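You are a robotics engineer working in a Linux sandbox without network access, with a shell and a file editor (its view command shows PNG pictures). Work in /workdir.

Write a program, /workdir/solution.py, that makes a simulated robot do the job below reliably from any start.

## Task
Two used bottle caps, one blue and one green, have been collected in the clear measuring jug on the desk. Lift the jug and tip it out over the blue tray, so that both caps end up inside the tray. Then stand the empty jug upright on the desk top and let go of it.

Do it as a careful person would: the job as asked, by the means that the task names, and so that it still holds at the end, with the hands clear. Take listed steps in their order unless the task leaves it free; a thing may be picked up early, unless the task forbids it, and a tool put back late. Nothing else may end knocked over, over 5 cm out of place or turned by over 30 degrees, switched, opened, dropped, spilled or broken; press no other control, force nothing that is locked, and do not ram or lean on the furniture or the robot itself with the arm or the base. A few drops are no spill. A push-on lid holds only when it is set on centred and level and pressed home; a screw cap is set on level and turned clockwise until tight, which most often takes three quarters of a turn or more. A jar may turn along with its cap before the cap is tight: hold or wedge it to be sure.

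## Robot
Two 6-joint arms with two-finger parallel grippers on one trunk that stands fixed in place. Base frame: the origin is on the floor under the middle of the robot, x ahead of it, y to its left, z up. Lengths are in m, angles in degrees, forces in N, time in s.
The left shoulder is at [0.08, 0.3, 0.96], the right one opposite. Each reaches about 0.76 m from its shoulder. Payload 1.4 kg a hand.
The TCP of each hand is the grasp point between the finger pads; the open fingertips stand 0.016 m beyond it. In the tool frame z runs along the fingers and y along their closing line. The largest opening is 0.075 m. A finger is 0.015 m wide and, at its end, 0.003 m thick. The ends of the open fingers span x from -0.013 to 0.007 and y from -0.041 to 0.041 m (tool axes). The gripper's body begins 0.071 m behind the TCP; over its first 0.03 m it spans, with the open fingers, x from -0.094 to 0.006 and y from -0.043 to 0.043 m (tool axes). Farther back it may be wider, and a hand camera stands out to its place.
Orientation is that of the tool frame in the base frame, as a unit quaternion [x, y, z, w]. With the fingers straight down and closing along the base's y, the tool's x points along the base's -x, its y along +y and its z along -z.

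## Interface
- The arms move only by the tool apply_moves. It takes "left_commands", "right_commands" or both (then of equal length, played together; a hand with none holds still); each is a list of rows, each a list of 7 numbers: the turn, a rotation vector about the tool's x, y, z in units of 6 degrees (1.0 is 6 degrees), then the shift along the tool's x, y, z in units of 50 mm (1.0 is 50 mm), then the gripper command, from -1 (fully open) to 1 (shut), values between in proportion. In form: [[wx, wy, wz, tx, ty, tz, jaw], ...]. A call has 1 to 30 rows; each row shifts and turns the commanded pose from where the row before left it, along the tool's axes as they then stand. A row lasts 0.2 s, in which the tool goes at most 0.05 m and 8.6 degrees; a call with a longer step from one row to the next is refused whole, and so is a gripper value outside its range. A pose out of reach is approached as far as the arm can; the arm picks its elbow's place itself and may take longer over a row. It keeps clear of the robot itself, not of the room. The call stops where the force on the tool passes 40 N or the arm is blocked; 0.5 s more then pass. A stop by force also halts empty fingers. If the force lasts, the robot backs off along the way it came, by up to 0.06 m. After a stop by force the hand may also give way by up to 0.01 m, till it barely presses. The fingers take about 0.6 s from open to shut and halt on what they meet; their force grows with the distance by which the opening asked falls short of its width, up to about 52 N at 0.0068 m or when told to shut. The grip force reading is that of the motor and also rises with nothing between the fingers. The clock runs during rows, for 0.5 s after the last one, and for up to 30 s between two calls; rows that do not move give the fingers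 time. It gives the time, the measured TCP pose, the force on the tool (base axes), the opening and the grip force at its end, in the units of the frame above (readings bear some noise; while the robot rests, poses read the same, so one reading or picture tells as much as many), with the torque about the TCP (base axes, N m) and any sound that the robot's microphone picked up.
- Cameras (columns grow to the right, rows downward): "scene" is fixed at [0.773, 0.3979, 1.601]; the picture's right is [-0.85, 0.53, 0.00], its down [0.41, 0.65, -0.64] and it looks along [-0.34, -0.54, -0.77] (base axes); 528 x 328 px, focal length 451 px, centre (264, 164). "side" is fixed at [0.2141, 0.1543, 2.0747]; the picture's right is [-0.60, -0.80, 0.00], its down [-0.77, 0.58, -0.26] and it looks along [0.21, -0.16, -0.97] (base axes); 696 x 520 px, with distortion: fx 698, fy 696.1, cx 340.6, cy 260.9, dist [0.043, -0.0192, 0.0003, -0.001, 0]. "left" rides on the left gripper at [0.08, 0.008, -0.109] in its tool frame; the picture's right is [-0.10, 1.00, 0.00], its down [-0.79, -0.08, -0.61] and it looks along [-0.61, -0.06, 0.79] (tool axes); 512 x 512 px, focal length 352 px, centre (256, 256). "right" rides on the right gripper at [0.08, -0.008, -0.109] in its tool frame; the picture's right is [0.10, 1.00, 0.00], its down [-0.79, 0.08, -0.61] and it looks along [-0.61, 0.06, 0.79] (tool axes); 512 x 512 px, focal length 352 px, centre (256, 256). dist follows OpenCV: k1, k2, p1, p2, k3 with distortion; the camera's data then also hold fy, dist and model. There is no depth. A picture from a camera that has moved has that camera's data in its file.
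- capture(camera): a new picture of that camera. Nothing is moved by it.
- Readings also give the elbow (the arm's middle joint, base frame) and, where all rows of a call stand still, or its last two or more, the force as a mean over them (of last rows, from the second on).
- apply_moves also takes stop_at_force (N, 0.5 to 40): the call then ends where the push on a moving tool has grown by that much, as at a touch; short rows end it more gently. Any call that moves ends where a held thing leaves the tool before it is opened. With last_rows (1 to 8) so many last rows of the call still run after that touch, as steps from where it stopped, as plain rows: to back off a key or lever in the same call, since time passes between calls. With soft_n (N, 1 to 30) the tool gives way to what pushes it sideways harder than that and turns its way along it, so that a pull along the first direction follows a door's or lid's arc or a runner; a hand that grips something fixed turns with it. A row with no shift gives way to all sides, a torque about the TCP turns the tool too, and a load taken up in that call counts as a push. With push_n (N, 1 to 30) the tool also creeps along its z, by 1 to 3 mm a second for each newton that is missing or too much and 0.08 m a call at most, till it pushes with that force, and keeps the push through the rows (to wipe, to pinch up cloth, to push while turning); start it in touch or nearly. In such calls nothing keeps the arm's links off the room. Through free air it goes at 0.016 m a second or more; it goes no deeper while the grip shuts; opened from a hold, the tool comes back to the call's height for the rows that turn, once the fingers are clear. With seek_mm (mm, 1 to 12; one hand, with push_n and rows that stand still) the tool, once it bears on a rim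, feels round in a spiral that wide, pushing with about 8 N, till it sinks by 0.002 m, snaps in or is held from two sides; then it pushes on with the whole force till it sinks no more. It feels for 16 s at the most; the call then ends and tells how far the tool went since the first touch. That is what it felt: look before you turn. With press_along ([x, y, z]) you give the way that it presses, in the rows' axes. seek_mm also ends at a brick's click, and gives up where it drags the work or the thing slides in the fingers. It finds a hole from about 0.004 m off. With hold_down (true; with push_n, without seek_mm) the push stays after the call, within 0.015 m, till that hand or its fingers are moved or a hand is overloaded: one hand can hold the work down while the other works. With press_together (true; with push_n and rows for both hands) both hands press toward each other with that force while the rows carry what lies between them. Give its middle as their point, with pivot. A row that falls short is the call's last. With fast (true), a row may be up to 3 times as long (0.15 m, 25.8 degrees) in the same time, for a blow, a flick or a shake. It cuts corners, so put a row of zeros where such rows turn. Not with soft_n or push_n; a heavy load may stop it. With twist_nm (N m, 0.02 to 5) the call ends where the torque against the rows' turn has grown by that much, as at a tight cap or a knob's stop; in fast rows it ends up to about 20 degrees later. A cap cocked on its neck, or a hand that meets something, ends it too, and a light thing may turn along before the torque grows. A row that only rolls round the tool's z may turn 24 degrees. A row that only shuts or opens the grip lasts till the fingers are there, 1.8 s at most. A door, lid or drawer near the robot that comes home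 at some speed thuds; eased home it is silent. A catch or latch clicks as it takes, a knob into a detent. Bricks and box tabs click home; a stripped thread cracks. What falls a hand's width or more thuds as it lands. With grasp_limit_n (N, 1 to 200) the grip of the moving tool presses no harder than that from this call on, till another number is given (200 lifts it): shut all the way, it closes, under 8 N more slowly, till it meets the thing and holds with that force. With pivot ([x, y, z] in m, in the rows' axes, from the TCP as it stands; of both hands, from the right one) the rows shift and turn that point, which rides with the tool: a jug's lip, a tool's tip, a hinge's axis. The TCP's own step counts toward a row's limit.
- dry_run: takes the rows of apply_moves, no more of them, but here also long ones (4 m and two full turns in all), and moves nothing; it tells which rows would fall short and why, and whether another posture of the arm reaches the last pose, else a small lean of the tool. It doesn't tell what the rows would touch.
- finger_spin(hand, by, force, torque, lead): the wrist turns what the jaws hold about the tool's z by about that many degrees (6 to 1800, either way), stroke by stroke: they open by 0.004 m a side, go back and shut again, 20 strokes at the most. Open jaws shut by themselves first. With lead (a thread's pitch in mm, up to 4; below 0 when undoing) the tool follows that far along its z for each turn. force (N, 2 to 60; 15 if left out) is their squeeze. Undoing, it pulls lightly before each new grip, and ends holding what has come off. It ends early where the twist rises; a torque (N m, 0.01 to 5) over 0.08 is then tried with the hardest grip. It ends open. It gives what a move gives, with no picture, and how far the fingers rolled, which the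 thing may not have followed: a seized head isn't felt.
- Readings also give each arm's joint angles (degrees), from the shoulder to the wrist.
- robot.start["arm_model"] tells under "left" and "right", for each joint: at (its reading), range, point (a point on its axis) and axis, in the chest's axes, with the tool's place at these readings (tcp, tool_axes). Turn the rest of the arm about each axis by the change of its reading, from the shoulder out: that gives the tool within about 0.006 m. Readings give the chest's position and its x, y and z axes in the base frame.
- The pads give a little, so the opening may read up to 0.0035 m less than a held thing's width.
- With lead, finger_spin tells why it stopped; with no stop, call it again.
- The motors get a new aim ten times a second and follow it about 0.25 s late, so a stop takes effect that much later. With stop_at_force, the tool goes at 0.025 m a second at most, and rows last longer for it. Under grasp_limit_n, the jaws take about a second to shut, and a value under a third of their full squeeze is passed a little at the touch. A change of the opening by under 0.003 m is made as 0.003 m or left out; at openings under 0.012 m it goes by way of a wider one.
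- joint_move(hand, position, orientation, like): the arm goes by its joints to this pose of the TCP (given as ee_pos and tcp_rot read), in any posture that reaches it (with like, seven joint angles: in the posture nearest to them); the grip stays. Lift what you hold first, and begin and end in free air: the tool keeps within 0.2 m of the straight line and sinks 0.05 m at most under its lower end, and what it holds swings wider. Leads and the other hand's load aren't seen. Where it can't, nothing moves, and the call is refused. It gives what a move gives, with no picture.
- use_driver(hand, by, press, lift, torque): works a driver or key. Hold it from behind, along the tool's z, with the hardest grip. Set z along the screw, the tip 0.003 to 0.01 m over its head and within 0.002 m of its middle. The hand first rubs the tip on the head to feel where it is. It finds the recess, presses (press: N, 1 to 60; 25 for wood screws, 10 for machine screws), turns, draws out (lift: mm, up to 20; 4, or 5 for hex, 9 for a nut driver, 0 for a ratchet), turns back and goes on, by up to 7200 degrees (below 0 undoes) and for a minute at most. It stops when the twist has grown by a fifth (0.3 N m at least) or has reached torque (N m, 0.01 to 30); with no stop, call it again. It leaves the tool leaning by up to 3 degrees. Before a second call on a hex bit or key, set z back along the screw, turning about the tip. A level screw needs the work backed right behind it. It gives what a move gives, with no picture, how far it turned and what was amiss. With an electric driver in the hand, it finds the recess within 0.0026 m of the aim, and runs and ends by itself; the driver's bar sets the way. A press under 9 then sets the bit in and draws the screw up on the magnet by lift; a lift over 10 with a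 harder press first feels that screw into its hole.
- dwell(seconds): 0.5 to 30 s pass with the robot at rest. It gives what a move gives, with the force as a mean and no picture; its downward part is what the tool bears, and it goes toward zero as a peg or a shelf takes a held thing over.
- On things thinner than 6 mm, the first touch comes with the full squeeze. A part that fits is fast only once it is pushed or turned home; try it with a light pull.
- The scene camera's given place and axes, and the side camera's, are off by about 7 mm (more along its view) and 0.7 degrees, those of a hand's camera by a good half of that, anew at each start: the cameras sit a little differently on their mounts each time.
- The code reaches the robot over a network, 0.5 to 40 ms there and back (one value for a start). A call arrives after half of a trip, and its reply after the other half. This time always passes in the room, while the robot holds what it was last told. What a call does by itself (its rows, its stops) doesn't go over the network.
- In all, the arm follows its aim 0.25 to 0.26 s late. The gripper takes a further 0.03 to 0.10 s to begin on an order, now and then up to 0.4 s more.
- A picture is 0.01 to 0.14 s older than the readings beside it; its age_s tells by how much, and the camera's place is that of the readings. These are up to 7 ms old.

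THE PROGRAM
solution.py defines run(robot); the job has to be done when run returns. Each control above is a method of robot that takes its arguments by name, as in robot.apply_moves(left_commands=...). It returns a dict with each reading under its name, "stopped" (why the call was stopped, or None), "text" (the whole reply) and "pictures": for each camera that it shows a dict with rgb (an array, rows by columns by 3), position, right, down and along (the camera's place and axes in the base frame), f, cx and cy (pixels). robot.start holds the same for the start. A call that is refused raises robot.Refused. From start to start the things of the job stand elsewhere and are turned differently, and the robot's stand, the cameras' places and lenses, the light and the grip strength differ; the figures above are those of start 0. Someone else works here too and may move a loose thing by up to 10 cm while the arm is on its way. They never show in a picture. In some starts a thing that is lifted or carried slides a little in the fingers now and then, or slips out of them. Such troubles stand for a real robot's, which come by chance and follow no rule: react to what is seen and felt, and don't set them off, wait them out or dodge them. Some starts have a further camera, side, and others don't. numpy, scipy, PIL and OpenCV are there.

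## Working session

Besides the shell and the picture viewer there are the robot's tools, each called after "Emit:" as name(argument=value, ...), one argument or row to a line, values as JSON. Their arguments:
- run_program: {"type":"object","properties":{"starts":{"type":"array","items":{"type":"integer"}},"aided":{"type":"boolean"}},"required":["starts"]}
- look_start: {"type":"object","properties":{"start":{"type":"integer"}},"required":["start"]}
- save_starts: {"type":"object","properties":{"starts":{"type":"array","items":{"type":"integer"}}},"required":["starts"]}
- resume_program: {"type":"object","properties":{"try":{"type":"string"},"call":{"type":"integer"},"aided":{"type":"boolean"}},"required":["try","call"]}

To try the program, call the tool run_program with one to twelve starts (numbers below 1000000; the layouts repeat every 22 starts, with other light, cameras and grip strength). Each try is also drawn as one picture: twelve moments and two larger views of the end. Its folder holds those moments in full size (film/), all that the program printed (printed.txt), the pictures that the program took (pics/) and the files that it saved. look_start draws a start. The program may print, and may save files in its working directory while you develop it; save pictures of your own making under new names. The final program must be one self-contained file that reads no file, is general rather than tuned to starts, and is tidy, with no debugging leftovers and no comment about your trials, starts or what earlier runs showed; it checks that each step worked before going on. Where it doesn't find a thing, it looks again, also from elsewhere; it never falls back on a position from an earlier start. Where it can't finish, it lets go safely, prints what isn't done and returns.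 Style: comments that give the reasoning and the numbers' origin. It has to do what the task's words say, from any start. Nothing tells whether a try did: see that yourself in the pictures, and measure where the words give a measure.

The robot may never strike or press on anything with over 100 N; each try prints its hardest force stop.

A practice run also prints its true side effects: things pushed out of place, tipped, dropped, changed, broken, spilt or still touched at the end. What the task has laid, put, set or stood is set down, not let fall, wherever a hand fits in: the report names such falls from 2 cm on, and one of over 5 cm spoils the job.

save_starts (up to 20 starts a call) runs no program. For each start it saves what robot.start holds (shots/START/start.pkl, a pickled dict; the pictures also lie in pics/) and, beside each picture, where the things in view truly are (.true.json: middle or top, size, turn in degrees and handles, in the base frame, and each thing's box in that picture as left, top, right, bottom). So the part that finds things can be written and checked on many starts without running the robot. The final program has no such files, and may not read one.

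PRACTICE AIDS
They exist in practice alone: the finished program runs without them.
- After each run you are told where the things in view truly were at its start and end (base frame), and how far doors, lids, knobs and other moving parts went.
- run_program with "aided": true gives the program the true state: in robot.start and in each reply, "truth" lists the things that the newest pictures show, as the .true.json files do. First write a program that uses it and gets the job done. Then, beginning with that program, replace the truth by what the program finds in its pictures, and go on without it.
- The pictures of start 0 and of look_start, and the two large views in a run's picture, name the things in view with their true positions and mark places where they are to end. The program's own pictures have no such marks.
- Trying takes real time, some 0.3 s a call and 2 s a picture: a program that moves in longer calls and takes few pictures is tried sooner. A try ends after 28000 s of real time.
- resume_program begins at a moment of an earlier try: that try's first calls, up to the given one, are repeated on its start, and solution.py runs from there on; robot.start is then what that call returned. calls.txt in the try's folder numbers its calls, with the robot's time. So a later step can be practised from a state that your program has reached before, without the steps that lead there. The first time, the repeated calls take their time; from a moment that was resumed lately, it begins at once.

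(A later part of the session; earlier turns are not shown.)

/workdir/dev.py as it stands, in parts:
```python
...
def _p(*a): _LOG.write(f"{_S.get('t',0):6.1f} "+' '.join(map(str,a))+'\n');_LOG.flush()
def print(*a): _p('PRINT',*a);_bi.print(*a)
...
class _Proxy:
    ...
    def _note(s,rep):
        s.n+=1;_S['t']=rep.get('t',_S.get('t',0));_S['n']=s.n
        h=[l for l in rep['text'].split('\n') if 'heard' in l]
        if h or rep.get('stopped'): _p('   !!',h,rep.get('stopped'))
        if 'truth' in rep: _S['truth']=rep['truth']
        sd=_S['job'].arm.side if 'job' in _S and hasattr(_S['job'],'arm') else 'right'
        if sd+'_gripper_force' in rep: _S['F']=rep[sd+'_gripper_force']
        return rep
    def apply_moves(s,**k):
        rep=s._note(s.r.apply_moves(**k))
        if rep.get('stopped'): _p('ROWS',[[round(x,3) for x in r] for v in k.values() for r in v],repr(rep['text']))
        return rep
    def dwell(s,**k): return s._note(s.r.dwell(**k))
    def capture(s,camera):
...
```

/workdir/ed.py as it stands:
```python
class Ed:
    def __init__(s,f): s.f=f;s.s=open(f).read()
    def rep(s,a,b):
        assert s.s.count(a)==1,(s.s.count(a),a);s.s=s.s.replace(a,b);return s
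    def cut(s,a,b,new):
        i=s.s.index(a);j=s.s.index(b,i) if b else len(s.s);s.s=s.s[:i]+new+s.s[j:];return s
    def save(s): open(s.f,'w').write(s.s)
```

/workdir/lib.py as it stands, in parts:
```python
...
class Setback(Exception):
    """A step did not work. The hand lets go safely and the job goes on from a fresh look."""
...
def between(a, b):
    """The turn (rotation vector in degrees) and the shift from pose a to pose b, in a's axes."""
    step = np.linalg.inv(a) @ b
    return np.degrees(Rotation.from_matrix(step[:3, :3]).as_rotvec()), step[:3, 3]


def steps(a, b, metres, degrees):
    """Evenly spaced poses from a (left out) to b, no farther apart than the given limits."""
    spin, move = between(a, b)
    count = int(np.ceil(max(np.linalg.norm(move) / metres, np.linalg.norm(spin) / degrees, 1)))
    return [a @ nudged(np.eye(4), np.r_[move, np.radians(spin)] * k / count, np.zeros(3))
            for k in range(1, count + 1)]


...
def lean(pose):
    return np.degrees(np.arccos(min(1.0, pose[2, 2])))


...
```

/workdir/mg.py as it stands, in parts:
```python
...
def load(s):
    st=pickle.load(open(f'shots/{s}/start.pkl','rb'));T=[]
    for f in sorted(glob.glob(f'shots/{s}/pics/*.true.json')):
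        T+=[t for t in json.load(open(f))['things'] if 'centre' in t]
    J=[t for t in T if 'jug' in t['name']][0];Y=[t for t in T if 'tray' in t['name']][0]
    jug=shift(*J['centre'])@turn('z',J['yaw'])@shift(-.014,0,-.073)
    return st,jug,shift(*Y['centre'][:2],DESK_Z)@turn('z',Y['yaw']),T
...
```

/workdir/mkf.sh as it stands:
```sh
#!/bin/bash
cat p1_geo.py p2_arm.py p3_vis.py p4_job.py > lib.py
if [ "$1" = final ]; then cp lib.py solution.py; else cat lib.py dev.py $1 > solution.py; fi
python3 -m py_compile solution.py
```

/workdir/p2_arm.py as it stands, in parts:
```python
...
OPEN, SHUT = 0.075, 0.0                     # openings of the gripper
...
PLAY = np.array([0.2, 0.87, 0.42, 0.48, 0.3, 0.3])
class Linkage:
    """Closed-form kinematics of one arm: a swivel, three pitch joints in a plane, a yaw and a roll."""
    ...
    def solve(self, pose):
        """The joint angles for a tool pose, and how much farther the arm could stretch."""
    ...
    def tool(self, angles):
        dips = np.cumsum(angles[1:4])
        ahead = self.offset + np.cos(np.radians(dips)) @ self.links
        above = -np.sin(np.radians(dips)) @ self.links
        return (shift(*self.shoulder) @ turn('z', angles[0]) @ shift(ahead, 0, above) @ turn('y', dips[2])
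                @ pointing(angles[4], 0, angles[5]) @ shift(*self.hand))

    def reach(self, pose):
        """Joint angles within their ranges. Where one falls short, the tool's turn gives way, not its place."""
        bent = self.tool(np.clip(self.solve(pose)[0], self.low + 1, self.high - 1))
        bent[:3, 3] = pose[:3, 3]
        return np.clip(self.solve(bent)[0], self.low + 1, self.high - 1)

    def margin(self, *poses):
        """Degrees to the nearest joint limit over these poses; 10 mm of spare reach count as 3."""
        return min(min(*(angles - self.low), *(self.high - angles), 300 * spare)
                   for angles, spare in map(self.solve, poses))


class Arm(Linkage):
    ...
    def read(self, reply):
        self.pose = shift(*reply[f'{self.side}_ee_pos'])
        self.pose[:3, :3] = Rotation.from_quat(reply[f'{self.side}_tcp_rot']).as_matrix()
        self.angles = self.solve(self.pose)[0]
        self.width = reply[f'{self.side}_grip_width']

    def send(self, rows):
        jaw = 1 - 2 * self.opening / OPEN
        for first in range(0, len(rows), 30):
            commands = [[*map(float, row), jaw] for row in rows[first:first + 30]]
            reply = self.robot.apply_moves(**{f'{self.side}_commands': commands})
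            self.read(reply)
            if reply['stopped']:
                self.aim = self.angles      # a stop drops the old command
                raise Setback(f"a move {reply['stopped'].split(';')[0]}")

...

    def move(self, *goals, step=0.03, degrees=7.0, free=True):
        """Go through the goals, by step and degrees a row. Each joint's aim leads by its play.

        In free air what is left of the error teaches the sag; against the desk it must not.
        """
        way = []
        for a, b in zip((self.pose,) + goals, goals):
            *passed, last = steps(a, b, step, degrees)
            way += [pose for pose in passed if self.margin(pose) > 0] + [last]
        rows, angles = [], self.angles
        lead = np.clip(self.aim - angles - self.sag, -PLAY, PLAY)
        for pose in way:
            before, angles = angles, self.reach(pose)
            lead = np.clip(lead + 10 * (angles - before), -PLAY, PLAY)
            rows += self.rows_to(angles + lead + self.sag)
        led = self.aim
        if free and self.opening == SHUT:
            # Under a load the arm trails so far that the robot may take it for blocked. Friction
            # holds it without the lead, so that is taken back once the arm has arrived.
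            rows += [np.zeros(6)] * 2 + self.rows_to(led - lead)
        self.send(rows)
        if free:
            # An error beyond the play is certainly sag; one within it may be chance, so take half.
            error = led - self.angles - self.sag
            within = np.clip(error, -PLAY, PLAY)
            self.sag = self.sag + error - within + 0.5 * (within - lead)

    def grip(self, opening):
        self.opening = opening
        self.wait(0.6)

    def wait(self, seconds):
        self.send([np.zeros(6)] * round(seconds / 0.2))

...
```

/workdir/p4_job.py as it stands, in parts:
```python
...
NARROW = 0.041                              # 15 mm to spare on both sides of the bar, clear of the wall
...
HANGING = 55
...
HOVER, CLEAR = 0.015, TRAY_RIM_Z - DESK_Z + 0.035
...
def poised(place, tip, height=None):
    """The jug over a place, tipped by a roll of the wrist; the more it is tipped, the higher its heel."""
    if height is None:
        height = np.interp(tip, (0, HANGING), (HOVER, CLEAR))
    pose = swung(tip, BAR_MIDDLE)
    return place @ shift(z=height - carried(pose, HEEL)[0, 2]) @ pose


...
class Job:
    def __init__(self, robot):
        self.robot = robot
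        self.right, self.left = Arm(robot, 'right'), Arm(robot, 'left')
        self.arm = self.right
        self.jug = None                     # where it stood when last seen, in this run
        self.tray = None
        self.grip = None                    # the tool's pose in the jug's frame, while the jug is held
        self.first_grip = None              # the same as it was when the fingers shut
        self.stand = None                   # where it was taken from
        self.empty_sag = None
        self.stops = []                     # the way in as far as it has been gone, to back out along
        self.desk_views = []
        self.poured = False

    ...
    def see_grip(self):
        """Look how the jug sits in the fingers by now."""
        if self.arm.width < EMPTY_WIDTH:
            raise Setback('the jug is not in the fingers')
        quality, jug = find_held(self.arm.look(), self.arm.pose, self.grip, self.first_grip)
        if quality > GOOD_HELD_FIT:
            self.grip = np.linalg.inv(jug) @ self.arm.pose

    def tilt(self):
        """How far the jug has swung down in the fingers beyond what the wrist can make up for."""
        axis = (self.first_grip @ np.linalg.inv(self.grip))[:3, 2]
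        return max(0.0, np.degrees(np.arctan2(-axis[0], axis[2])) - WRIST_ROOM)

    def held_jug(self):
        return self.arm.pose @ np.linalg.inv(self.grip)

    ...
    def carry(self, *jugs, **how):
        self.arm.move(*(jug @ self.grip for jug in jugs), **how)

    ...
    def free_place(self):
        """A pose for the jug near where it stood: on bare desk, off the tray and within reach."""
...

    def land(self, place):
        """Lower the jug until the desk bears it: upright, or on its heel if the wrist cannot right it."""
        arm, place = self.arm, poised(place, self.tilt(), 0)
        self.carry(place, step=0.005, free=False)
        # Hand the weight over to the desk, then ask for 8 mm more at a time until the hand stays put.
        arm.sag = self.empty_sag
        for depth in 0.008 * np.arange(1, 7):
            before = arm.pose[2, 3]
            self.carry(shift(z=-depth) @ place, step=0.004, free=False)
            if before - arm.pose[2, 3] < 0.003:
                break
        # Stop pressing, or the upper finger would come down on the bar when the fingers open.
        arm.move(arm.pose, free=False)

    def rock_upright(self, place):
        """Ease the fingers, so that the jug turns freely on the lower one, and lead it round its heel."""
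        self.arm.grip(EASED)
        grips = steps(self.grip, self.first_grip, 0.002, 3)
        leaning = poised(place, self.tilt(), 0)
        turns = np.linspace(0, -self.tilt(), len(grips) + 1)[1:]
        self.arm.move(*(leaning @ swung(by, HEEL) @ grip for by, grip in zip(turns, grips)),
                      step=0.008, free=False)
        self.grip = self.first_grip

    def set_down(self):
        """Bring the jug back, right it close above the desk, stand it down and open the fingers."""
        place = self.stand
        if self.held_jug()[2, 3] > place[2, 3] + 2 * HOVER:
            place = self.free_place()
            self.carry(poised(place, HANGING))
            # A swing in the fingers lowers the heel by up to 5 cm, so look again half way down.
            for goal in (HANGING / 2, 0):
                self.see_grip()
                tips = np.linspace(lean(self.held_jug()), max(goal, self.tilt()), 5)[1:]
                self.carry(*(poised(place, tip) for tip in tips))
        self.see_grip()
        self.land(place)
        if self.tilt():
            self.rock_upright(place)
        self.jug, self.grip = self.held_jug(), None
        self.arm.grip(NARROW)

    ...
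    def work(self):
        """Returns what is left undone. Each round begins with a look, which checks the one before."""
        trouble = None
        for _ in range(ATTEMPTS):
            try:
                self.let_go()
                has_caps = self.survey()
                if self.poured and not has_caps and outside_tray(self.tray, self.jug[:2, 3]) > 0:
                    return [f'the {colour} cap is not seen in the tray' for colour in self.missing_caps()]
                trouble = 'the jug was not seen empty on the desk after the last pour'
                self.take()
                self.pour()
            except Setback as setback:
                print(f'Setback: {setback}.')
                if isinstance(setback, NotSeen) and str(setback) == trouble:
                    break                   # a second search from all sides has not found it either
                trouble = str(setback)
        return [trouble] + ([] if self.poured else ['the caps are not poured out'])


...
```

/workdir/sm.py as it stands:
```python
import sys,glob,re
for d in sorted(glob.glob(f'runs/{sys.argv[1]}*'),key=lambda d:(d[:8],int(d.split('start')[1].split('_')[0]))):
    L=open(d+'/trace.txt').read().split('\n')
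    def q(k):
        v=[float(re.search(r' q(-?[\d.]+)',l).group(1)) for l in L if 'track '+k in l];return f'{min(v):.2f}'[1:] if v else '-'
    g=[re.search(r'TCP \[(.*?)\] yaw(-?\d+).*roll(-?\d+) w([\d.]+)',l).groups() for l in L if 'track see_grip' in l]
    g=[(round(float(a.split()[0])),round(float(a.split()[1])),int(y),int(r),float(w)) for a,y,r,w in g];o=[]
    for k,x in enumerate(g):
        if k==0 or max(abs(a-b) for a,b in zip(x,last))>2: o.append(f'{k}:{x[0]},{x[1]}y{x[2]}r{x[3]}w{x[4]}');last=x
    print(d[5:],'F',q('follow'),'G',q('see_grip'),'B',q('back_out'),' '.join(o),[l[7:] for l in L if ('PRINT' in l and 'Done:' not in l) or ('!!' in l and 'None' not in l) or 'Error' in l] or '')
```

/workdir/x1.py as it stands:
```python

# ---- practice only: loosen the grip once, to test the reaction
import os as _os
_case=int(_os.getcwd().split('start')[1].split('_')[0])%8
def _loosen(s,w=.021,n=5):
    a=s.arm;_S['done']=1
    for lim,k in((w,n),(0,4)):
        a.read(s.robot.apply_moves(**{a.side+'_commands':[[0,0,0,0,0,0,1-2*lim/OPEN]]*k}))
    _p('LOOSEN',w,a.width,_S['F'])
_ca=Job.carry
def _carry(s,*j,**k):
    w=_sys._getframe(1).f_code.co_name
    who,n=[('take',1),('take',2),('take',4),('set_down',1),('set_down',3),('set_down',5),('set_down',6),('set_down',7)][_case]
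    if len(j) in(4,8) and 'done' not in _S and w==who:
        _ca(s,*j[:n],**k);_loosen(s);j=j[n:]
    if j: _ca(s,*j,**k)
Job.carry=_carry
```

```bash
cd /workdir && sed -E 's/ +/ /g; s/\[ /[/g; s/ \]/]/g' runs/040_start104/trace.txt | grep -v "^left\|^chest" | cut -c1-175
```

```text
every row is in reach
sync 99.7 [0. 1.4 -35.2] [4.2 1.2 -1.5] None 0.0118
t: 99.7
right_ee_pos: [0.688, -0.1799, 1.008]
right_tcp_rot: [0.445, 0.514, 0.432, 0.592]
right_wrist_force: [1.8, 0.4, -6.7]
right_wrist_torque: [0.04, -0.13, 0.06]
right_grip_width: 0.0118
right_gripper_force: 49.8
right_joint angles: [11.3, 41.9, 0.0, 100.4, -56.7, 106.0, 75.7]
right_elbow: [0.252, -0.2621, 1.157]
0 kind 1 n 5 2 mv [3.6 -2.8 3.6] roll -26 e0 [0. 1.4 -35.2] [4.2 1.2 -1.5] e1 [-0.8 -2.2 -47.2] [4.9 4. -1.6] dt 1.00 stopped in row 7 0.0118
 zero [0. 0. -0.1] [-0. 0.1 -0.1]
 tiny [0. 0. -0.1] [0. 0. 0.] None
sync 105.1 [-0.7 -1.2 -40.7] [4. 3.5 -1.6] None 0.0118
1 kind 1 n 6 2 mv [2.6 -0.7 0.4] roll -9 e0 [-0.7 -1.2 -40.7] [4. 3.5 -1.6] e1 [-0.1 -2.1 -31.2] [2.7 2.8 -0.7] dt 0.50 0.0118
2 kind 2 n 5 2 mv [-26.4 26.6 14.2] roll 13 e0 [-0.1 -2.1 -31.2] [2.7 2.8 -0.7] e1 [4. 0.2 -29.4] [3.1 2.4 -2.] dt 0.50 0.0118
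3 kind 0 n 4 2 mv [4.4 -46.8 -2.5] roll 0 e0 [4. 0.2 -29.4] [3.1 2.4 -2.] e1 [2.8 0.1 -30.5] [3.7 2.2 -1.8] dt 0.50 0.0118
4 kind 0 n 4 0 mv [4.9 62.2 42.] roll 0 e0 [2.8 0.1 -30.5] [3.7 2.2 -1.8] e1 [1.6 -0.1 -30.] [2.9 2.3 -1.4] dt 0.50 0.0115
5 kind 2 n 5 0 mv [3.4 -56.3 -48.1] roll 15 e0 [1.6 -0.1 -30.] [2.9 2.3 -1.4] e1 [0.6 0. -13.3] [2.8 1.1 -1.5] dt 0.50 0.0109
6 kind 0 n 4 2 mv [4.9 40. 27.1] roll 0 e0 [0.6 0. -13.3] [2.8 1.1 -1.5] e1 [0.3 -1.2 -16.6] [2.5 1.1 -1.2] dt 0.60 0.0102
7 kind 2 n 5 0 mv [-35. -19.8 -9.2] roll -27 e0 [0.3 -1.2 -16.6] [2.5 1.1 -1.2] e1 [4.1 -0.3 -26.8] [2.7 3.1 -1.3] dt 0.50 0.0098
8 kind 2 n 6 2 mv [33.2 -21.5 22.8] roll 13 e0 [4.1 -0.3 -26.8] [2.7 3.1 -1.3] e1 [-1.3 0.4 -16.3] [2.3 1.2 -1.1] dt 0.50 0.0098
9 kind 1 n 6 2 mv [2. -2.8 2.6] roll 5 e0 [-1.3 0.4 -16.3] [2.3 1.2 -1.1] e1 [-1.4 1.5 -18.1] [2.7 1.4 -1.5] dt 0.50 0.0098
10 kind 2 n 4 2 mv [10.5 -2.7 -48.1] roll 5 e0 [-1.4 1.5 -18.1] [2.7 1.4 -1.5] e1 [-1. 1.9 -16.3] [3. 1.3 -1.5] dt 0.50 0.0098
11 kind 2 n 6 0 mv [4.5 22.4 11.5] roll -25 e0 [-1. 1.9 -16.3] [3. 1.3 -1.5] e1 [-0.8 -2. -25.6] [2.4 2.5 -0.9] dt 0.50 0.0098
12 kind 0 n 6 2 mv [-2.5 -15.2 -3.5] roll 0 e0 [-0.8 -2. -25.6] [2.4 2.5 -0.9] e1 [2. 1.5 -28.8] [3. 2.8 -1.2] dt 0.50 0.0098
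13 kind 1 n 5 2 mv [2.4 3.7 -2.8] roll 14 e0 [2. 1.5 -28.8] [3. 2.8 -1.2] e1 [-0.2 0.5 -14.3] [2.4 1.5 -1.6] dt 0.60 0.0098
14 kind 2 n 5 2 mv [-17.2 -24.3 30.3] roll 13 e0 [-0.2 0.5 -14.3] [2.4 1.5 -1.6] e1 [2.3 1.2 -28.] [3.6 1.2 -1.5] dt 0.50 0.0098
15 kind 2 n 6 0 mv [17.8 50.9 -25.7] roll -5 e0 [2.3 1.2 -28.] [3.6 1.2 -1.5] e1 [-3.1 -1.2 -17.9] [2.9 1.5 -1.1] dt 0.50 0.0098
16 kind 2 n 6 2 mv [-49.4 13.2 -4.9] roll -12 e0 [-3.1 -1.2 -17.9] [2.9 1.5 -1.1] e1 [1.7 0.4 -29.8] [3.1 2.8 -1.4] dt 0.50 0.0098
17 kind 0 n 5 0 mv [37.7 -51.8 13.9] roll 0 e0 [1.7 0.4 -29.8] [3.1 2.8 -1.4] e1 [-3.1 -0.4 -17.] [2.2 1.3 -1.2] dt 0.50 0.0094
18 kind 1 n 4 0 mv [-0.6 -3.2 1.1] roll 0 e0 [-3.1 -0.4 -17.] [2.2 1.3 -1.2] e1 [-1.8 0.6 -17.7] [2.1 1.4 -1.5] dt 0.50 0.0094
19 kind 2 n 4 2 mv [-1.6 23.4 27.2] roll 8 e0 [-1.8 0.6 -17.7] [2.1 1.4 -1.5] e1 [0.9 -0.4 -49.2] [5.7 3.5 -3.] dt 1.00 stopped in row 6 0.0094
 zero [0. 0. -0.1] [0. 0. 0.]
 tiny [0. 0. -0.1] [0. 0. 0.] None
sync 142.3 [1.9 -1.5 -40.1] [4.6 2.8 -2.3] None 0.0094
20 kind 0 n 5 0 mv [-6.6 -18.8 7.7] roll 0 e0 [1.9 -1.5 -40.1] [4.6 2.8 -2.3] e1 [4.5 0.8 -29.4] [3.5 1.9 -1.9] dt 0.50 0.0094
21 kind 0 n 6 2 mv [-17.2 -9.8 -44.3] roll 0 e0 [4.5 0.8 -29.4] [3.5 1.9 -1.9] e1 [1.9 0.7 -23.2] [3.3 1.9 -1.9] dt 0.50 0.0094
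22 kind 0 n 6 0 mv [-7.7 24.2 9.8] roll 0 e0 [1.9 0.7 -23.2] [3.3 1.9 -1.9] e1 [2.7 -0.3 -26.] [2.8 2.2 -1.6] dt 0.60 0.0094
23 kind 1 n 5 0 mv [-0.4 0.7 2.7] roll 3 e0 [2.7 -0.3 -26.] [2.8 2.2 -1.6] e1 [2.5 -0.1 -26.6] [3.1 2. -1.9] dt 0.50 0.0094
24 kind 0 n 5 0 mv [14.7 -22. -15.8] roll 0 e0 [2.5 -0.1 -26.6] [3.1 2. -1.9] e1 [-2.6 0.4 -22.5] [3.6 1.9 -1.8] dt 0.50 0.0094
25 kind 0 n 4 2 mv [-3.2 16.3 22.4] roll 0 e0 [-2.6 0.4 -22.5] [3.6 1.9 -1.8] e1 [0.5 -0.9 -48.3] [5.8 3.4 -2.7] dt 1.00 stopped in row 6 0.0094
 zero [0. -0.1 0.] [0. 0. 0.]
 tiny [0. 0. -0.1] [0. 0. 0.] None
sync 155.9 [1. -0.7 -41.] [4.8 2.8 -2.1] None 0.0094
26 kind 2 n 6 2 mv [28.6 35.7 1.2] roll 6 e0 [1. -0.7 -41.] [4.8 2.8 -2.1] e1 [-2.2 -1.2 -16.] [2.2 1. -1.8] dt 0.50 0.0094
27 kind 2 n 4 0 mv [-17.4 -54.6 -6.5] roll -21 e0 [-2.2 -1.2 -16.] [2.2 1. -1.8] e1 [2.9 1.7 -28.2] [3.3 2.6 -1.2] dt 0.50 0.0094
28 kind 2 n 5 2 mv [17.1 17.4 16.8] roll 9 e0 [2.9 1.7 -28.2] [3.3 2.6 -1.2] e1 [-2.5 -1.5 -16.9] [2. 1.6 -1.2] dt 0.50 0.0094
29 kind 0 n 5 2 mv [10.8 8.5 -28.4] roll 0 e0 [-2.5 -1.5 -16.9] [2. 1.6 -1.2] e1 [-1.9 -2.1 -21.4] [3. 2.3 -1.4] dt 0.50 0.0094
30 kind 2 n 4 0 mv [-13.9 -17.1 5.8] roll -9 e0 [-1.9 -2.1 -21.4] [3. 2.3 -1.4] e1 [2.1 2.7 -28.3] [3. 2.7 -1.] dt 0.50 0.0094
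31 kind 2 n 5 0 mv [-20.6 62.9 14.] roll 14 e0 [2.1 2.7 -28.3] [3. 2.7 -1.] e1 [3.4 -0.5 -30.9] [3.6 2.1 -2.5] dt 0.50 0.0094
32 kind 1 n 4 2 mv [-0.8 3.5 -2.4] roll 9 e0 [3.4 -0.5 -30.9] [3.6 2.1 -2.5] e1 [2.1 -0.7 -22.5] [3.4 1.2 -2.4] dt 0.60 0.0094
33 kind 2 n 6 0 mv [-1. -30.2 -12.3] roll -18 e0 [2.1 -0.7 -22.5] [3.4 1.2 -2.4] e1 [2.6 1.5 -30.5] [3.4 2.7 -1.5] dt 0.60 0.0094
34 kind 0 n 4 0 mv [8. 26.4 -5.7] roll 0 e0 [2.6 1.5 -30.5] [3.4 2.7 -1.5] e1 [-2.1 -2.2 -17.6] [2.2 2. -1.] dt 0.50 0.0094
35 kind 2 n 6 0 mv [-3. -61. 37.2] roll -11 e0 [-2.1 -2.2 -17.6] [2.2 2. -1.] e1 [2.5 1.4 -36.1] [3.7 3.9 -1.3] dt 1.00 stopped in row 6 0.0094
 zero [-0.1 0.1 -0.1] [0. -0.1 -0.1]
 tiny [0. 0. -0.1] [0. 0. 0.] None
sync 176.0 [2.7 0.8 -31.] [3.2 3.2 -1.1] None 0.0094
36 kind 1 n 6 2 mv [-1.9 2.8 0.8] roll 24 e0 [2.7 0.8 -31.] [3.2 3.2 -1.1] e1 [2.3 1.6 -21.3] [3.3 1.5 -1.6] dt 0.50 0.0094
37 kind 1 n 5 0 mv [-1.1 2.1 -3.8] roll -11 e0 [2.3 1.6 -21.3] [3.3 1.5 -1.6] e1 [2.5 -0.5 -24.9] [3. 2.1 -1.3] dt 0.50 0.0094
38 kind 2 n 5 2 mv [-15.9 -3.8 -17.6] roll -2 e0 [2.5 -0.5 -24.9] [3. 2.1 -1.3] e1 [3.6 -0.6 -30.] [3.4 2.6 -1.1] dt 0.50 0.0094
39 kind 2 n 4 0 mv [28.7 51.1 10.2] roll 6 e0 [3.6 -0.6 -30.] [3.4 2.6 -1.1] e1 [-1.2 -0.9 -18.5] [2.3 1.4 -1.6] dt 0.50 0.0094
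40 kind 1 n 6 0 mv [-2. -3.4 3.7] roll -2 e0 [-1.2 -0.9 -18.5] [2.3 1.4 -1.6] e1 [1. 0.2 -24.3] [2.7 1.7 -1.3] dt 0.50 0.0094
41 kind 2 n 5 2 mv [-2.6 -16.6 -45.6] roll -11 e0 [1. 0.2 -24.3] [2.7 1.7 -1.3] e1 [-0.5 2. -13.1] [1.9 1.7 -0.9] dt 0.60 0.0094
42 kind 1 n 5 2 mv [-2.7 3.6 -2.8] roll 10 e0 [-0.5 2. -13.1] [1.9 1.7 -0.9] e1 [-0.6 0.8 -12.3] [2.2 1.4 -1.7] dt 0.50 0.0094
43 kind 0 n 4 0 mv [14. -30.4 8.8] roll 0 e0 [-0.6 0.8 -12.3] [2.2 1.4 -1.7] e1 [-3. 0.3 -15.9] [2.4 1.2 -1.4] dt 0.50 0.0094
44 kind 1 n 4 0 mv [-2.5 0.3 -0.4] roll 13 e0 [-3. 0.3 -15.9] [2.4 1.2 -1.4] e1 [-0.2 2. -12.7] [2.6 1. -1.5] dt 0.50 0.0094
45 kind 2 n 6 0 mv [7.2 31.3 43.] roll -1 e0 [-0.2 2. -12.7] [2.6 1. -1.5] e1 [1.5 -0.3 -33.2] [3.7 1.6 -1.8] dt 0.50 0.0094
46 kind 0 n 4 0 mv [-26.2 -46.2 -14.7] roll 0 e0 [1.5 -0.3 -33.2] [3.7 1.6 -1.8] e1 [3.7 1.7 -32.2] [4.3 1.2 -2.1] dt 0.50 0.0094
47 kind 0 n 6 2 mv [-5.8 15.6 -30.1] roll 0 e0 [3.7 1.7 -32.2] [4.3 1.2 -2.1] e1 [0.8 -0.6 -13.6] [2.6 1.1 -1.4] dt 0.50 0.0094
48 kind 1 n 5 0 mv [0.9 -3.7 -0.6] roll -8 e0 [0.8 -0.6 -13.6] [2.6 1.1 -1.4] e1 [0.2 0.3 -18.3] [2.5 1.3 -0.9] dt 0.60 0.0094
49 kind 0 n 4 0 mv [6.4 -17.8 -0.4] roll 0 e0 [0.2 0.3 -18.3] [2.5 1.3 -0.9] e1 [-2.2 0.2 -17.] [2.4 0.9 -1.1] dt 0.50 0.0094
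50 kind 1 n 5 0 mv [-0.3 3.1 -1.5] roll -20 e0 [-2.2 0.2 -17.] [2.4 0.9 -1.1] e1 [-1.8 -0.6 -29.7] [2.4 3. -0.9] dt 0.50 0.0094
51 kind 2 n 6 0 mv [-19.1 2.8 54.3] roll 22 e0 [-1.8 -0.6 -29.7] [2.4 3. -0.9] e1 [3.8 1.2 -24.6] [2.8 1.3 -1.6] dt 0.50 0.0094
52 kind 2 n 4 0 mv [19.5 19.7 -5.3] roll -10 e0 [3.8 1.2 -24.6] [2.8 1.3 -1.6] e1 [-1.4 -0.4 -18.1] [2.1 1.7 -0.7] dt 0.50 0.0094
53 kind 0 n 4 0 mv [32.4 22.6 -45.5] roll 0 e0 [-1.4 -0.4 -18.1] [2.1 1.7 -0.7] e1 [-2. -0.1 -19.4] [2.7 2.3 -1.1] dt 0.50 0.0094
54 kind 2 n 5 0 mv [-50.1 0.8 30.] roll -12 e0 [-2. -0.1 -19.4] [2.7 2.3 -1.1] e1 [3.7 1.2 -26.1] [2.4 2.9 -1.2] dt 0.50 0.0094
55 kind 2 n 6 0 mv [41.7 22.7 3.2] roll 20 e0 [3.7 1.2 -26.1] [2.4 2.9 -1.2] e1 [-1.8 -1.6 -16.4] [2.2 1.3 -1.9] dt 0.60 0.0094
56 kind 2 n 4 0 mv [-43.3 3.9 -1.5] roll 8 e0 [-1.8 -1.6 -16.4] [2.2 1.3 -1.9] e1 [3.7 0.7 -29.3] [3.7 1.7 -2.5] dt 0.50 0.0094
57 kind 1 n 5 0 mv [2. -3.5 -2.7] roll -20 e0 [3.7 0.7 -29.3] [3.7 1.7 -2.5] e1 [0.1 -1.2 -45.8] [4.5 4.3 -2.5] dt 1.00 stopped in row 5 0.0094
 zero [0. 0. 0.] [0. 0. 0.]
 tiny [0. 0. -0.1] [0. 0. 0.] None
sync 214.3 [0.8 -0.8 -39.3] [3.9 3.7 -2.3] None 0.0094
58 kind 1 n 5 0 mv [-0. -0.6 0.6] roll 21 e0 [0.8 -0.8 -39.3] [3.9 3.7 -2.3] e1 [1.2 1.9 -20.6] [3. 1.3 -2.1] dt 0.50 0.0094
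59 kind 1 n 5 0 mv [2.7 -3.6 -0.9] roll -12 e0 [1.2 1.9 -20.6] [3. 1.3 -2.1] e1 [-0.5 0.8 -29.] [3.2 2.3 -1.7] dt 0.60 0.0094
60 kind 1 n 4 0 mv [-0.8 3.6 1.2] roll 1 e0 [-0.5 0.8 -29.] [3.2 2.3 -1.7] e1 [-0.2 -0.6 -29.3] [3.1 2.3 -2.1] dt 0.50 0.0094
61 kind 0 n 6 2 mv [-4.7 -56.2 -28.7] roll 0 e0 [-0.2 -0.6 -29.3] [3.1 2.3 -2.1] e1 [1.8 0.6 -25.9] [3.6 2. -2.] dt 0.50 0.0094
62 kind 0 n 4 0 mv [18.8 -12.2 30.1] roll 0 e0 [1.8 0.6 -25.9] [3.6 2. -2.] e1 [-0.2 0.4 -32.1] [3.4 2. -1.9] dt 0.50 0.0094
63 kind 0 n 6 0 mv [-17.8 1.7 -22.1] roll 0 e0 [-0.2 0.4 -32.1] [3.4 2. -1.9] e1 [3.2 -0.5 -31.3] [3.9 2.5 -1.9] dt 0.50 0.0094
64 kind 0 n 6 0 mv [11.9 16.3 33.2] roll 0 e0 [3.2 -0.5 -31.3] [3.9 2.5 -1.9] e1 [1.6 -1.2 -35.] [3.6 2.4 -1.8] dt 0.50 0.0094
65 kind 2 n 4 0 mv [-8.4 41.9 0.4] roll -12 e0 [1.6 -1.2 -35.] [3.6 2.4 -1.8] e1 [0.6 0.2 -33.2] [2.9 3.1 -1.4] dt 0.50 0.0094
66 kind 1 n 4 0 mv [-2.1 -0. 0.2] roll 9 e0 [0.6 0.2 -33.2] [2.9 3.1 -1.4] e1 [3.4 1.6 -27.9] [3.2 2.5 -2.1] dt 0.60 0.0094
67 kind 1 n 4 0 mv [-2.3 2.2 -1.8] roll 13 e0 [3.4 1.6 -27.9] [3.2 2.5 -2.1] e1 [2.4 1.7 -20.9] [2.9 1.2 -2.1] dt 0.50 0.0094
68 kind 2 n 4 2 mv [7.2 -27.9 -25.7] roll -9 e0 [2.4 1.7 -20.9] [2.9 1.2 -2.1] e1 [0.2 1. -13.8] [2.4 1.2 -1.] dt 0.50 0.0094
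69 kind 1 n 4 2 mv [-3.7 2.7 -3.6] roll 6 e0 [0.2 1. -13.8] [2.4 1.2 -1.] e1 [0.5 0.3 -15.1] [2.7 1. -1.7] dt 0.50 0.0094
```

```bash
cd /workdir && python3 - <<'EOF'
from ed import Ed
e=Ed('p2_arm.py')
e.cut('''    def send(self, rows):''','''    def move(self''','''    def send(self, aims):
        """Take the motors' aim through these joint angles, with a row or more for each."""
        told = [self.tool(self.aim)]
        for aim in aims:
            # Aims stay inside the joint ranges: beyond them the robot would alter its command unsaid.
            aim = np.clip(aim, self.low + 0.5, self.high - 0.5)
            # Rows are split in joint space, to stay under their limits of 0.05 m and 8.6 degrees.
            count = len(steps(told[-1], self.tool(aim), 0.04, 7.5))
            for angles in np.linspace(self.aim, aim, count + 1)[1:]:
                told += steps(told[-1], self.tool(angles), 0.048, 8.4)
            self.aim = aim
        jaw = 1 - 2 * self.opening / OPEN
        for first in range(0, len(told) - 1, 30):
            poses = told[first:first + 31]
            rows = [np.r_[spin / 6, move / 0.05, jaw].round(9).tolist()
                    for spin, move in map(between, poses, poses[1:])]
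            reply = self.robot.apply_moves(**{f'{self.side}_commands': rows})
            self.read(reply)
            if not reply['stopped']:
                continue
            # A loaded arm trails by up to 4 cm, which may be reported as a block, and sinks 1.5 cm more.
            if 'blocked' in reply['stopped'] and np.linalg.norm(between(poses[-1], self.pose)[1]) < 0.06:
                self.command(poses[-1])
            else:
                self.aim = np.clip(self.angles + self.sag, self.low + 0.5, self.high - 0.5)
                self.command(self.tool(self.aim))
                raise Setback(f"a move {reply['stopped'].split(';')[0]}")

    def command(self, pose):
        """A stop drops the robot's command, and rows only tell steps. This names it anew as a whole."""
        self.read(self.robot.joint_move(hand=self.side, position=pose[:3, 3].tolist(), like=self.posture,
                                        orientation=Rotation.from_matrix(pose[:3, :3]).as_quat().tolist()))

''')
e.rep('''        self.width = reply[f'{self.side}_grip_width']
''','''        self.posture = list(reply[f'{self.side}_joint angles'])
        self.width = reply[f'{self.side}_grip_width']
''')
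e.cut('''        rows, angles = [], self.angles''','''            within = np.clip(error''','''        aims, angles = [], self.angles
        lead = np.clip(self.aim - angles - self.sag, -PLAY, PLAY)
        for pose in way:
            before, angles = angles, self.reach(pose)
            lead = np.clip(lead + 10 * (angles - before), -PLAY, PLAY)
            aims.append(angles + lead + self.sag)
        self.send(aims)
        if free:
            # An error beyond the play is certainly sag; one within it may be chance, so take half.
            error = self.aim - self.angles - self.sag
''')
e.rep("self.send([np.zeros(6)] * round(seconds / 0.2))","self.send([self.aim] * round(seconds / 0.2))")
e.save()
e=Ed('p4_job.py')
e.cut('''        place = self.stand
        if self.held_jug()''','''        self.jug, self.grip = self.held_jug(), None
        self.arm.grip(NARROW)''','''        if self.held_jug()[2, 3] > self.stand[2, 3] + 2 * HOVER:
            self.stand = self.free_place()
            self.carry(poised(self.stand, HANGING))
            # A swing in the fingers lowers the heel by up to 5 cm, so look again half way down.
            for goal in (HANGING / 2, 0):
                self.see_grip()
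                tips = np.linspace(lean(self.held_jug()), max(goal, self.tilt()), 5)[1:]
                self.carry(*(poised(self.stand, tip) for tip in tips))
        self.see_grip()
        self.land()
        if self.tilt():
            self.rock_upright()
''')
e.rep('''    def land(self, place):''','''    def land(self):''')
e.rep("arm, place = self.arm, poised(place, self.tilt(), 0)","arm, place = self.arm, poised(self.stand, self.tilt(), 0)")
e.rep('''        arm.move(arm.pose, free=False)
''','''        resting = arm.pose
        arm.move(resting, free=False)
        if arm.pose[2, 3] > resting[2, 3] + 0.005:
            raise Setback('the jug does not rest on the desk')
''')
e.rep("def rock_upright(self, place):","def rock_upright(self):")
e.rep("leaning = poised(place, self.tilt(), 0)","leaning = poised(self.stand, self.tilt(), 0)")
e.rep("self.stand = None                   # where it was taken from","self.stand = None                   # where it was taken from, and then where it is to be put")
e.rep("except Setback as setback:","except (Setback, self.robot.Refused) as setback:")
e.save()
e=Ed('dev.py')
e.rep("        if rep.get('stopped'): _p('ROWS',[[round(x,3) for x in r] for v in k.values() for r in v],repr(rep['text']))\n","")
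e.rep("    def dwell(","    def joint_move(s,**k):\n        t=_S['t'];rep=s._note(s.r.joint_move(**k));_p('   joint_move',np.array(k['position'])*1000,'->',np.array(rep[k['hand']+'_ee_pos'])*1000,f\"{rep['t']-t:.1f}s\");return rep\n    def dwell(")
e.save()
EOF
./mkf.sh
```

```text
(no output)
```

```bash
cd /workdir && python3 - <<'EOF'
from ed import Ed
e=Ed('p2_arm.py')
e.cut('''    def send(self, aims):''','''    def move(self''','''    def send(self, aims):
        """Take the motors' aim through these joint angles, with a row or more for each."""
        # Aims stay inside the joint ranges: beyond them the robot would alter its command unsaid.
        aims = [self.aim] + [self.within(aim, 0.5) for aim in aims]
        # Rows are split in joint space, to stay under their limits of 0.05 m and 8.6 degrees.
        told = [self.tool(self.aim)]
        for a, b in zip(aims, aims[1:]):
            count = len(steps(self.tool(a), self.tool(b), 0.04, 7.5))
            for angles in np.linspace(a, b, count + 1)[1:]:
                told += steps(told[-1], self.tool(angles), 0.048, 8.4)
        jaw = 1 - 2 * self.opening / OPEN
        for first in range(0, len(told) - 1, 30):
            poses = told[first:first + 31]
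            rows = [np.r_[spin / 6, move / 0.05, jaw].round(9).tolist()
                    for spin, move in map(between, poses, poses[1:])]
            reply = self.robot.apply_moves(**{f'{self.side}_commands': rows})
            self.read(reply)
            self.aim = self.solve(poses[-1])[0]
            if reply['stopped']:
                self.after_stop(reply['stopped'])

    def after_stop(self, reason):
        """A stop drops the robot's command and rows only tell steps, so the command is named anew."""
        # A loaded arm trails by up to 4 cm, which may be reported as a block, and then sinks 1.5 cm more.
        arrived = 'blocked' in reason and np.linalg.norm(between(self.tool(self.aim), self.pose)[1]) < 0.06
        aim = self.aim if arrived else self.within(self.angles + self.sag, 0.5)
        self.aim, pose = self.angles, self.tool(aim)
        self.read(self.robot.joint_move(hand=self.side, position=pose[:3, 3].tolist(), like=self.posture,
                                        orientation=Rotation.from_matrix(pose[:3, :3]).as_quat().tolist()))
        self.aim = aim
        if not arrived:
            raise Setback(f"a move {reason.split(';')[0]}")

''')
e.cut('''    def reach(self, pose):''','''    def margin(self''','''    def within(self, angles, spare):
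        return np.clip(angles, self.low + spare, self.high - spare)

    def reach(self, pose):
        """Joint angles within their ranges. Where one falls short, the tool's turn gives way, not its place."""
        bent = self.tool(self.within(self.solve(pose)[0], 1))
        bent[:3, 3] = pose[:3, 3]
        return self.within(self.solve(bent)[0], 1)

''')
e.rep('''            within = np.clip(error, -PLAY, PLAY)
            self.sag = self.sag + error - within + 0.5 * (within - lead)''','''            stuck = np.clip(error, -PLAY, PLAY)
            self.sag = self.sag + error - stuck + 0.5 * (stuck - lead)''')
e.save()
EOF
./mkf.sh; python3 - <<'EOF'
import pickle
from lib import *
st=pickle.load(open('shots/0/start.pkl','rb'));a=Linkage(st,'right');r=np.random.default_rng(0);w=0
print(a.low,a.high)
for _ in range(3000):
    q=r.uniform(a.low+.5,a.high-.5);q[0]=r.uniform(-60,60);q[1]=r.uniform(-100,-10);T=a.tool(q);d=np.abs(a.solve(T)[0]-q).max()
    if d>1e-4 and T[0,3]>.2 and T[2,3]>.76 and T[2,2]<.5: w+=1;print(q.round(),a.solve(T)[0].round()) if w<6 else 0
print(w)
EOF
```

```text
[-148.00394462 -177.9880585     2.          -74.23652971  -87.99891465
 -118.00662475] [172.99605538  28.0119415  161.22337105 101.76347029  88.00108535
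 117.99337525]
[ 58. -14. 149.  96. -85.  85.] [  58.  -14.  149. -264.  -85.   85.]
[ 40. -38. 141.  94. -82. -86.] [  40.  -38.  141. -266.  -82.  -86.]
[ 48. -19. 125. 101. -74.  49.] [  48.  -19.  125. -259.  -74.   49.]
[-50. -18. 112.  90.  76. -56.] [ -50.  -18.  112. -270.   76.  -56.]
[-41. -25. 123.  84.  61.  29.] [ -41.  -25.  123. -276.   61.   29.]
8
```

Emit:
run_program(
  starts=[104,82,126,148],
)

```text
start 104: the program ran to its end; ended at 87 s after 51 calls; force stops 0; side effects: none; picture: runs/041_start104/film.png
truly, at the start (base frame, m): measuring jug middle [0.721, -0.064, 0.833], turned -90.0 degrees; plastic tray middle [0.459, 0.081, 0.782], turned -33.0 degrees; used bottle cap middle [0.74, -0.07, 0.77], turned -90.0 degrees; used bottle cap middle [0.7, -0.03, 0.771], turned -90.0 degrees; grey desk top [0.78, 0.4, 0.76], turned -90.0 degrees; desk bin pedal middle [0.749, 0.47, 0.789], turned to -0.0 degrees (shut 0.0, open 10.0); plaster flake middle [0.659, -0.012, 0.761], turned -90.0 degrees
truly, at the end (base frame, m): measuring jug middle [0.761, -0.136, 0.832], turned -88.0 degrees; plastic tray middle [0.459, 0.081, 0.782], turned -33.0 degrees; used bottle cap middle [0.516, 0.121, 0.769], turned -117.0 degrees; used bottle cap middle [0.44, 0.058, 0.769], turned -112.0 degrees; grey desk top [0.78, 0.4, 0.76], turned -90.0 degrees
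truly, parts that move: desk bin pedal turns from 0 (shut) to 10 (open) degrees: -0 at the start, -0 to -0 on the way, -0 at the end; hand soap bottle pump slides from 0 (shut) to 13 (open) mm: -0 at the start, -0 to -0 on the way, -0 at the end
Done: both caps are in the tray and the empty jug stands on the desk.

start 82: the program ran to its end; ended at 85 s after 55 calls; force stops 0; side effects: none; picture: runs/041_start82/film.png
truly, at the start (base frame, m): measuring jug middle [0.721, -0.064, 0.833], turned -90.0 degrees; plastic tray middle [0.459, 0.081, 0.782], turned -33.0 degrees; used bottle cap middle [0.74, -0.07, 0.77], turned -90.0 degrees; used bottle cap middle [0.7, -0.03, 0.771], turned -90.0 degrees; desk bin pedal middle [0.749, 0.47, 0.789], turned to -0.0 degrees (shut 0.0, open 10.0); plaster flake middle [0.659, -0.012, 0.761], turned -90.0 degrees
truly, at the end (base frame, m): measuring jug middle [0.763, -0.139, 0.832], turned -89.0 degrees; plastic tray middle [0.459, 0.081, 0.782], turned -33.0 degrees; used bottle cap middle [0.51, 0.135, 0.769], turned -84.0 degrees; used bottle cap middle [0.443, 0.008, 0.769], turned 137.0 degrees
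truly, parts that move: desk bin pedal turns from 0 (shut) to 10 (open) degrees: -0 at the start, -0 to -0 on the way, -0 at the end; hand soap bottle pump slides from 0 (shut) to 13 (open) mm: -0 at the start, -0 to -0 on the way, -0 at the end; green spray bottle trigger turns from 0 (shut) to 20 (open) degrees: -0 at the start, -0 to -0 on the way, -0 at the end
Done: both caps are in the tray and the empty jug stands on the desk.

start 126: the program ran to its end; ended at 90 s after 56 calls; force stops 0; side effects: none; picture: runs/041_start126/film.png
truly, at the start (base frame, m): measuring jug middle [0.721, -0.064, 0.833], turned -90.0 degrees; plastic tray middle [0.459, 0.081, 0.782], turned -33.0 degrees; used bottle cap middle [0.74, -0.07, 0.77], turned -90.0 degrees; used bottle cap middle [0.7, -0.03, 0.771], turned -90.0 degrees; grey desk top [0.78, 0.4, 0.76], turned -90.0 degrees; desk bin pedal middle [0.749, 0.47, 0.789], turned to -0.0 degrees (shut 0.0, open 10.0); plaster flake middle [0.659, -0.012, 0.761], turned -90.0 degrees
truly, at the end (base frame, m): measuring jug middle [0.76, -0.136, 0.832], turned -86.0 degrees; plastic tray middle [0.459, 0.081, 0.782], turned -33.0 degrees; used bottle cap middle [0.398, 0.151, 0.769], turned 175.0 degrees; used bottle cap middle [0.4, 0.025, 0.769], turned 151.0 degrees; grey desk top [0.78, 0.4, 0.76], turned -90.0 degrees
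truly, parts that move: desk bin pedal turns from 0 (shut) to 10 (open) degrees: -0 at the start, -0 to -0 on the way, -0 at the end; hand soap bottle pump slides from 0 (shut) to 13 (open) mm: -0 at the start, -0 to -0 on the way, -0 at the end; green spray bottle trigger turns from 0 (shut) to 20 (open) degrees: -0 at the start, -0 to -0 on the way, -0 at the end
Done: both caps are in the tray and the empty jug stands on the desk.

start 148: the program ran to its end; ended at 89 s after 55 calls; force stops 0; side effects: none; picture: runs/041_start148/film.png
truly, at the start (base frame, m): measuring jug middle [0.721, -0.064, 0.833], turned -90.0 degrees; plastic tray middle [0.459, 0.081, 0.782], turned -33.0 degrees; used bottle cap middle [0.74, -0.07, 0.77], turned -90.0 degrees; used bottle cap middle [0.7, -0.03, 0.771], turned -90.0 degrees; grey desk top [0.78, 0.4, 0.76], turned -90.0 degrees; desk bin pedal middle [0.749, 0.47, 0.789], turned to -0.0 degrees (shut 0.0, open 10.0); plaster flake middle [0.659, -0.012, 0.761], turned -90.0 degrees
truly, at the end (base frame, m): measuring jug middle [0.755, 0.01, 0.833], turned -90.0 degrees; plastic tray middle [0.459, 0.081, 0.782], turned -33.0 degrees; used bottle cap middle [0.418, 0.046, 0.769], turned -87.0 degrees; used bottle cap middle [0.401, 0.149, 0.769], turned -121.0 degrees; grey desk top [0.78, 0.4, 0.76], turned -90.0 degrees
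truly, parts that move: desk bin pedal turns from 0 (shut) to 10 (open) degrees: -0 at the start, -0 to -0 on the way, -0 at the end; hand soap bottle pump slides from 0 (shut) to 13 (open) mm: -0 at the start, -0 to -0 on the way, -0 at the end
Done: both caps are in the tray and the empty jug stands on the desk.
```

```bash
cd /workdir && python3 sm.py 041; grep -E -A2 "!! \[\]" runs/041*/trace.txt | sed -E 's/runs.041_start//; s/.trace.txt//; s/ +/ /g' | cut -c1-200 | head -40
```

```text
041_start82 F .72 G .69 B .75 0:75,-4y80r98w11.5 ['   !! [] stopped in row 3 (right hand): the arm was blocked; the commanded pose is now the measured one', '   !! [] stopped in row 6 (right hand): the arm was blocked; the commanded pose is now the measured one']
041_start104 F .62 G .67 B .68 0:74,-3y83r100w12.3 4:74,-6y77r99w11.8 5:74,-3y79r98w11.8 6:73,-3y76r97w11.2 ['   !! [] stopped in row 4 (right hand): the arm was blocked; the commanded pose is now the measured one']
041_start126 F .65 G .65 B .58 0:73,-4y82r101w12.2 4:74,-4y75r96w10.9 ['   !! [] stopped in row 4 (right hand): the arm was blocked; the commanded pose is now the measured one']
041_start148 F .62 G .62 B .66 0:74,-4y82r100w12.0 1:81,1y81r100w12.0 2:75,-5y82r100w12.0 3:75,-4y79r98w11.8 4:73,-6y70r92w9.9 ['   !! [] stopped in row 4 (right hand): the arm was blocked; the commanded pose is now the measured one']
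104: 34.8 !! [] stopped in row 4 (right hand): the arm was blocked; the commanded pose is now the measured one
104- 35.5 joint_move [ 681.5 -142.3 1045.4] -> [ 683.2 -140.8 1010.3] 0.7s
104- 35.5 #22 move carry<take<work r [ 683.8 -140.2 1019.1] err [-0.6 -0.6 -8.8] [ 1.8 0.4 -1.3] sag [ 0. -0.8 -0.8 -3. -0.1 0.8] m26 w12.3 F50.0
--
126: 42.6 !! [] stopped in row 4 (right hand): the arm was blocked; the commanded pose is now the measured one
126- 43.4 joint_move [ 675.3 -138.7 1087.9] -> [ 679. -139.6 1048.9] 0.8s
126- 43.4 #28 move carry<take<work r [ 679.1 -141.5 1053.9] err [-0.1 1.9 -5. ] [ 0.7 1.2 -0.2] sag [-0. -1. -0.5 -3. -0.1 0.4] m29 w12.2 F50.1
--
148: 38.8 !! [] stopped in row 4 (right hand): the arm was blocked; the commanded pose is now the measured one
148- 39.6 joint_move [ 680.2 -142.7 1093.4] -> [ 683.7 -144.2 1052.1] 0.8s
148- 39.6 #26 move carry<take<work r [ 683.7 -146. 1060.3] err [-0. 1.8 -8.2] [ 1. 1.1 -0.3] sag [ 0. -1. -0.8 -2.8 0. 0.4] m30 w12.0 F49.5
--
82: 34.9 !! [] stopped in row 3 (right hand): the arm was blocked; the commanded pose is now the measured one
82- 35.6 joint_move [ 690.5 -131.4 970.8] -> [ 691. -132.1 940.9] 0.7s
82- 35.6 #23 move carry<take<work r [ 691.4 -132.2 965.6] err [ -0.4 0.1 -24.7] [ 3.9 -0.6 -2.7] sag [-0. -0.8 -0.4 -2.3 -0.1 0.6] m16 w11.5 F50.1
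--
82: 43.8 !! [] stopped in row 6 (right hand): the arm was blocked; the commanded pose is now the measured one
82- 44.5 joint_move [ 550.7 -24.4 1089.6] -> [ 556.1 -24.6 1063.3] 0.7s
82- 44.5 #29 move carry<pour<work r [ 556.3 -25.9 1064.1] err [-0.2 1.3 -0.8] [-0. 0.8 0.6] sag [ 0. -0.8 -0.4 -2.7 -0.1 0.1] m23 w11.5 F50.6
```

```bash
cd /workdir && python3 - <<'EOF'
from ed import Ed
e=Ed('x1.py')
e.cut("    who,n=[","Job.carry=_carry","""    who,n=[('take',1),('take',2),('take',5),('set_down',1),('set_down',3),('set_down',5),('set_down',6),('set_down',7)][_case]
    if len(j)==4 and 'done' not in _S and w==who:
        n-=_S.get('gone',0);_S['gone']=4
        if n<=4: _ca(s,*j[:n],**k);_loosen(s);j=j[n:]
    if j: _ca(s,*j,**k)
""").save()
EOF
./mkf.sh x1.py
```

```text
(no output)
```

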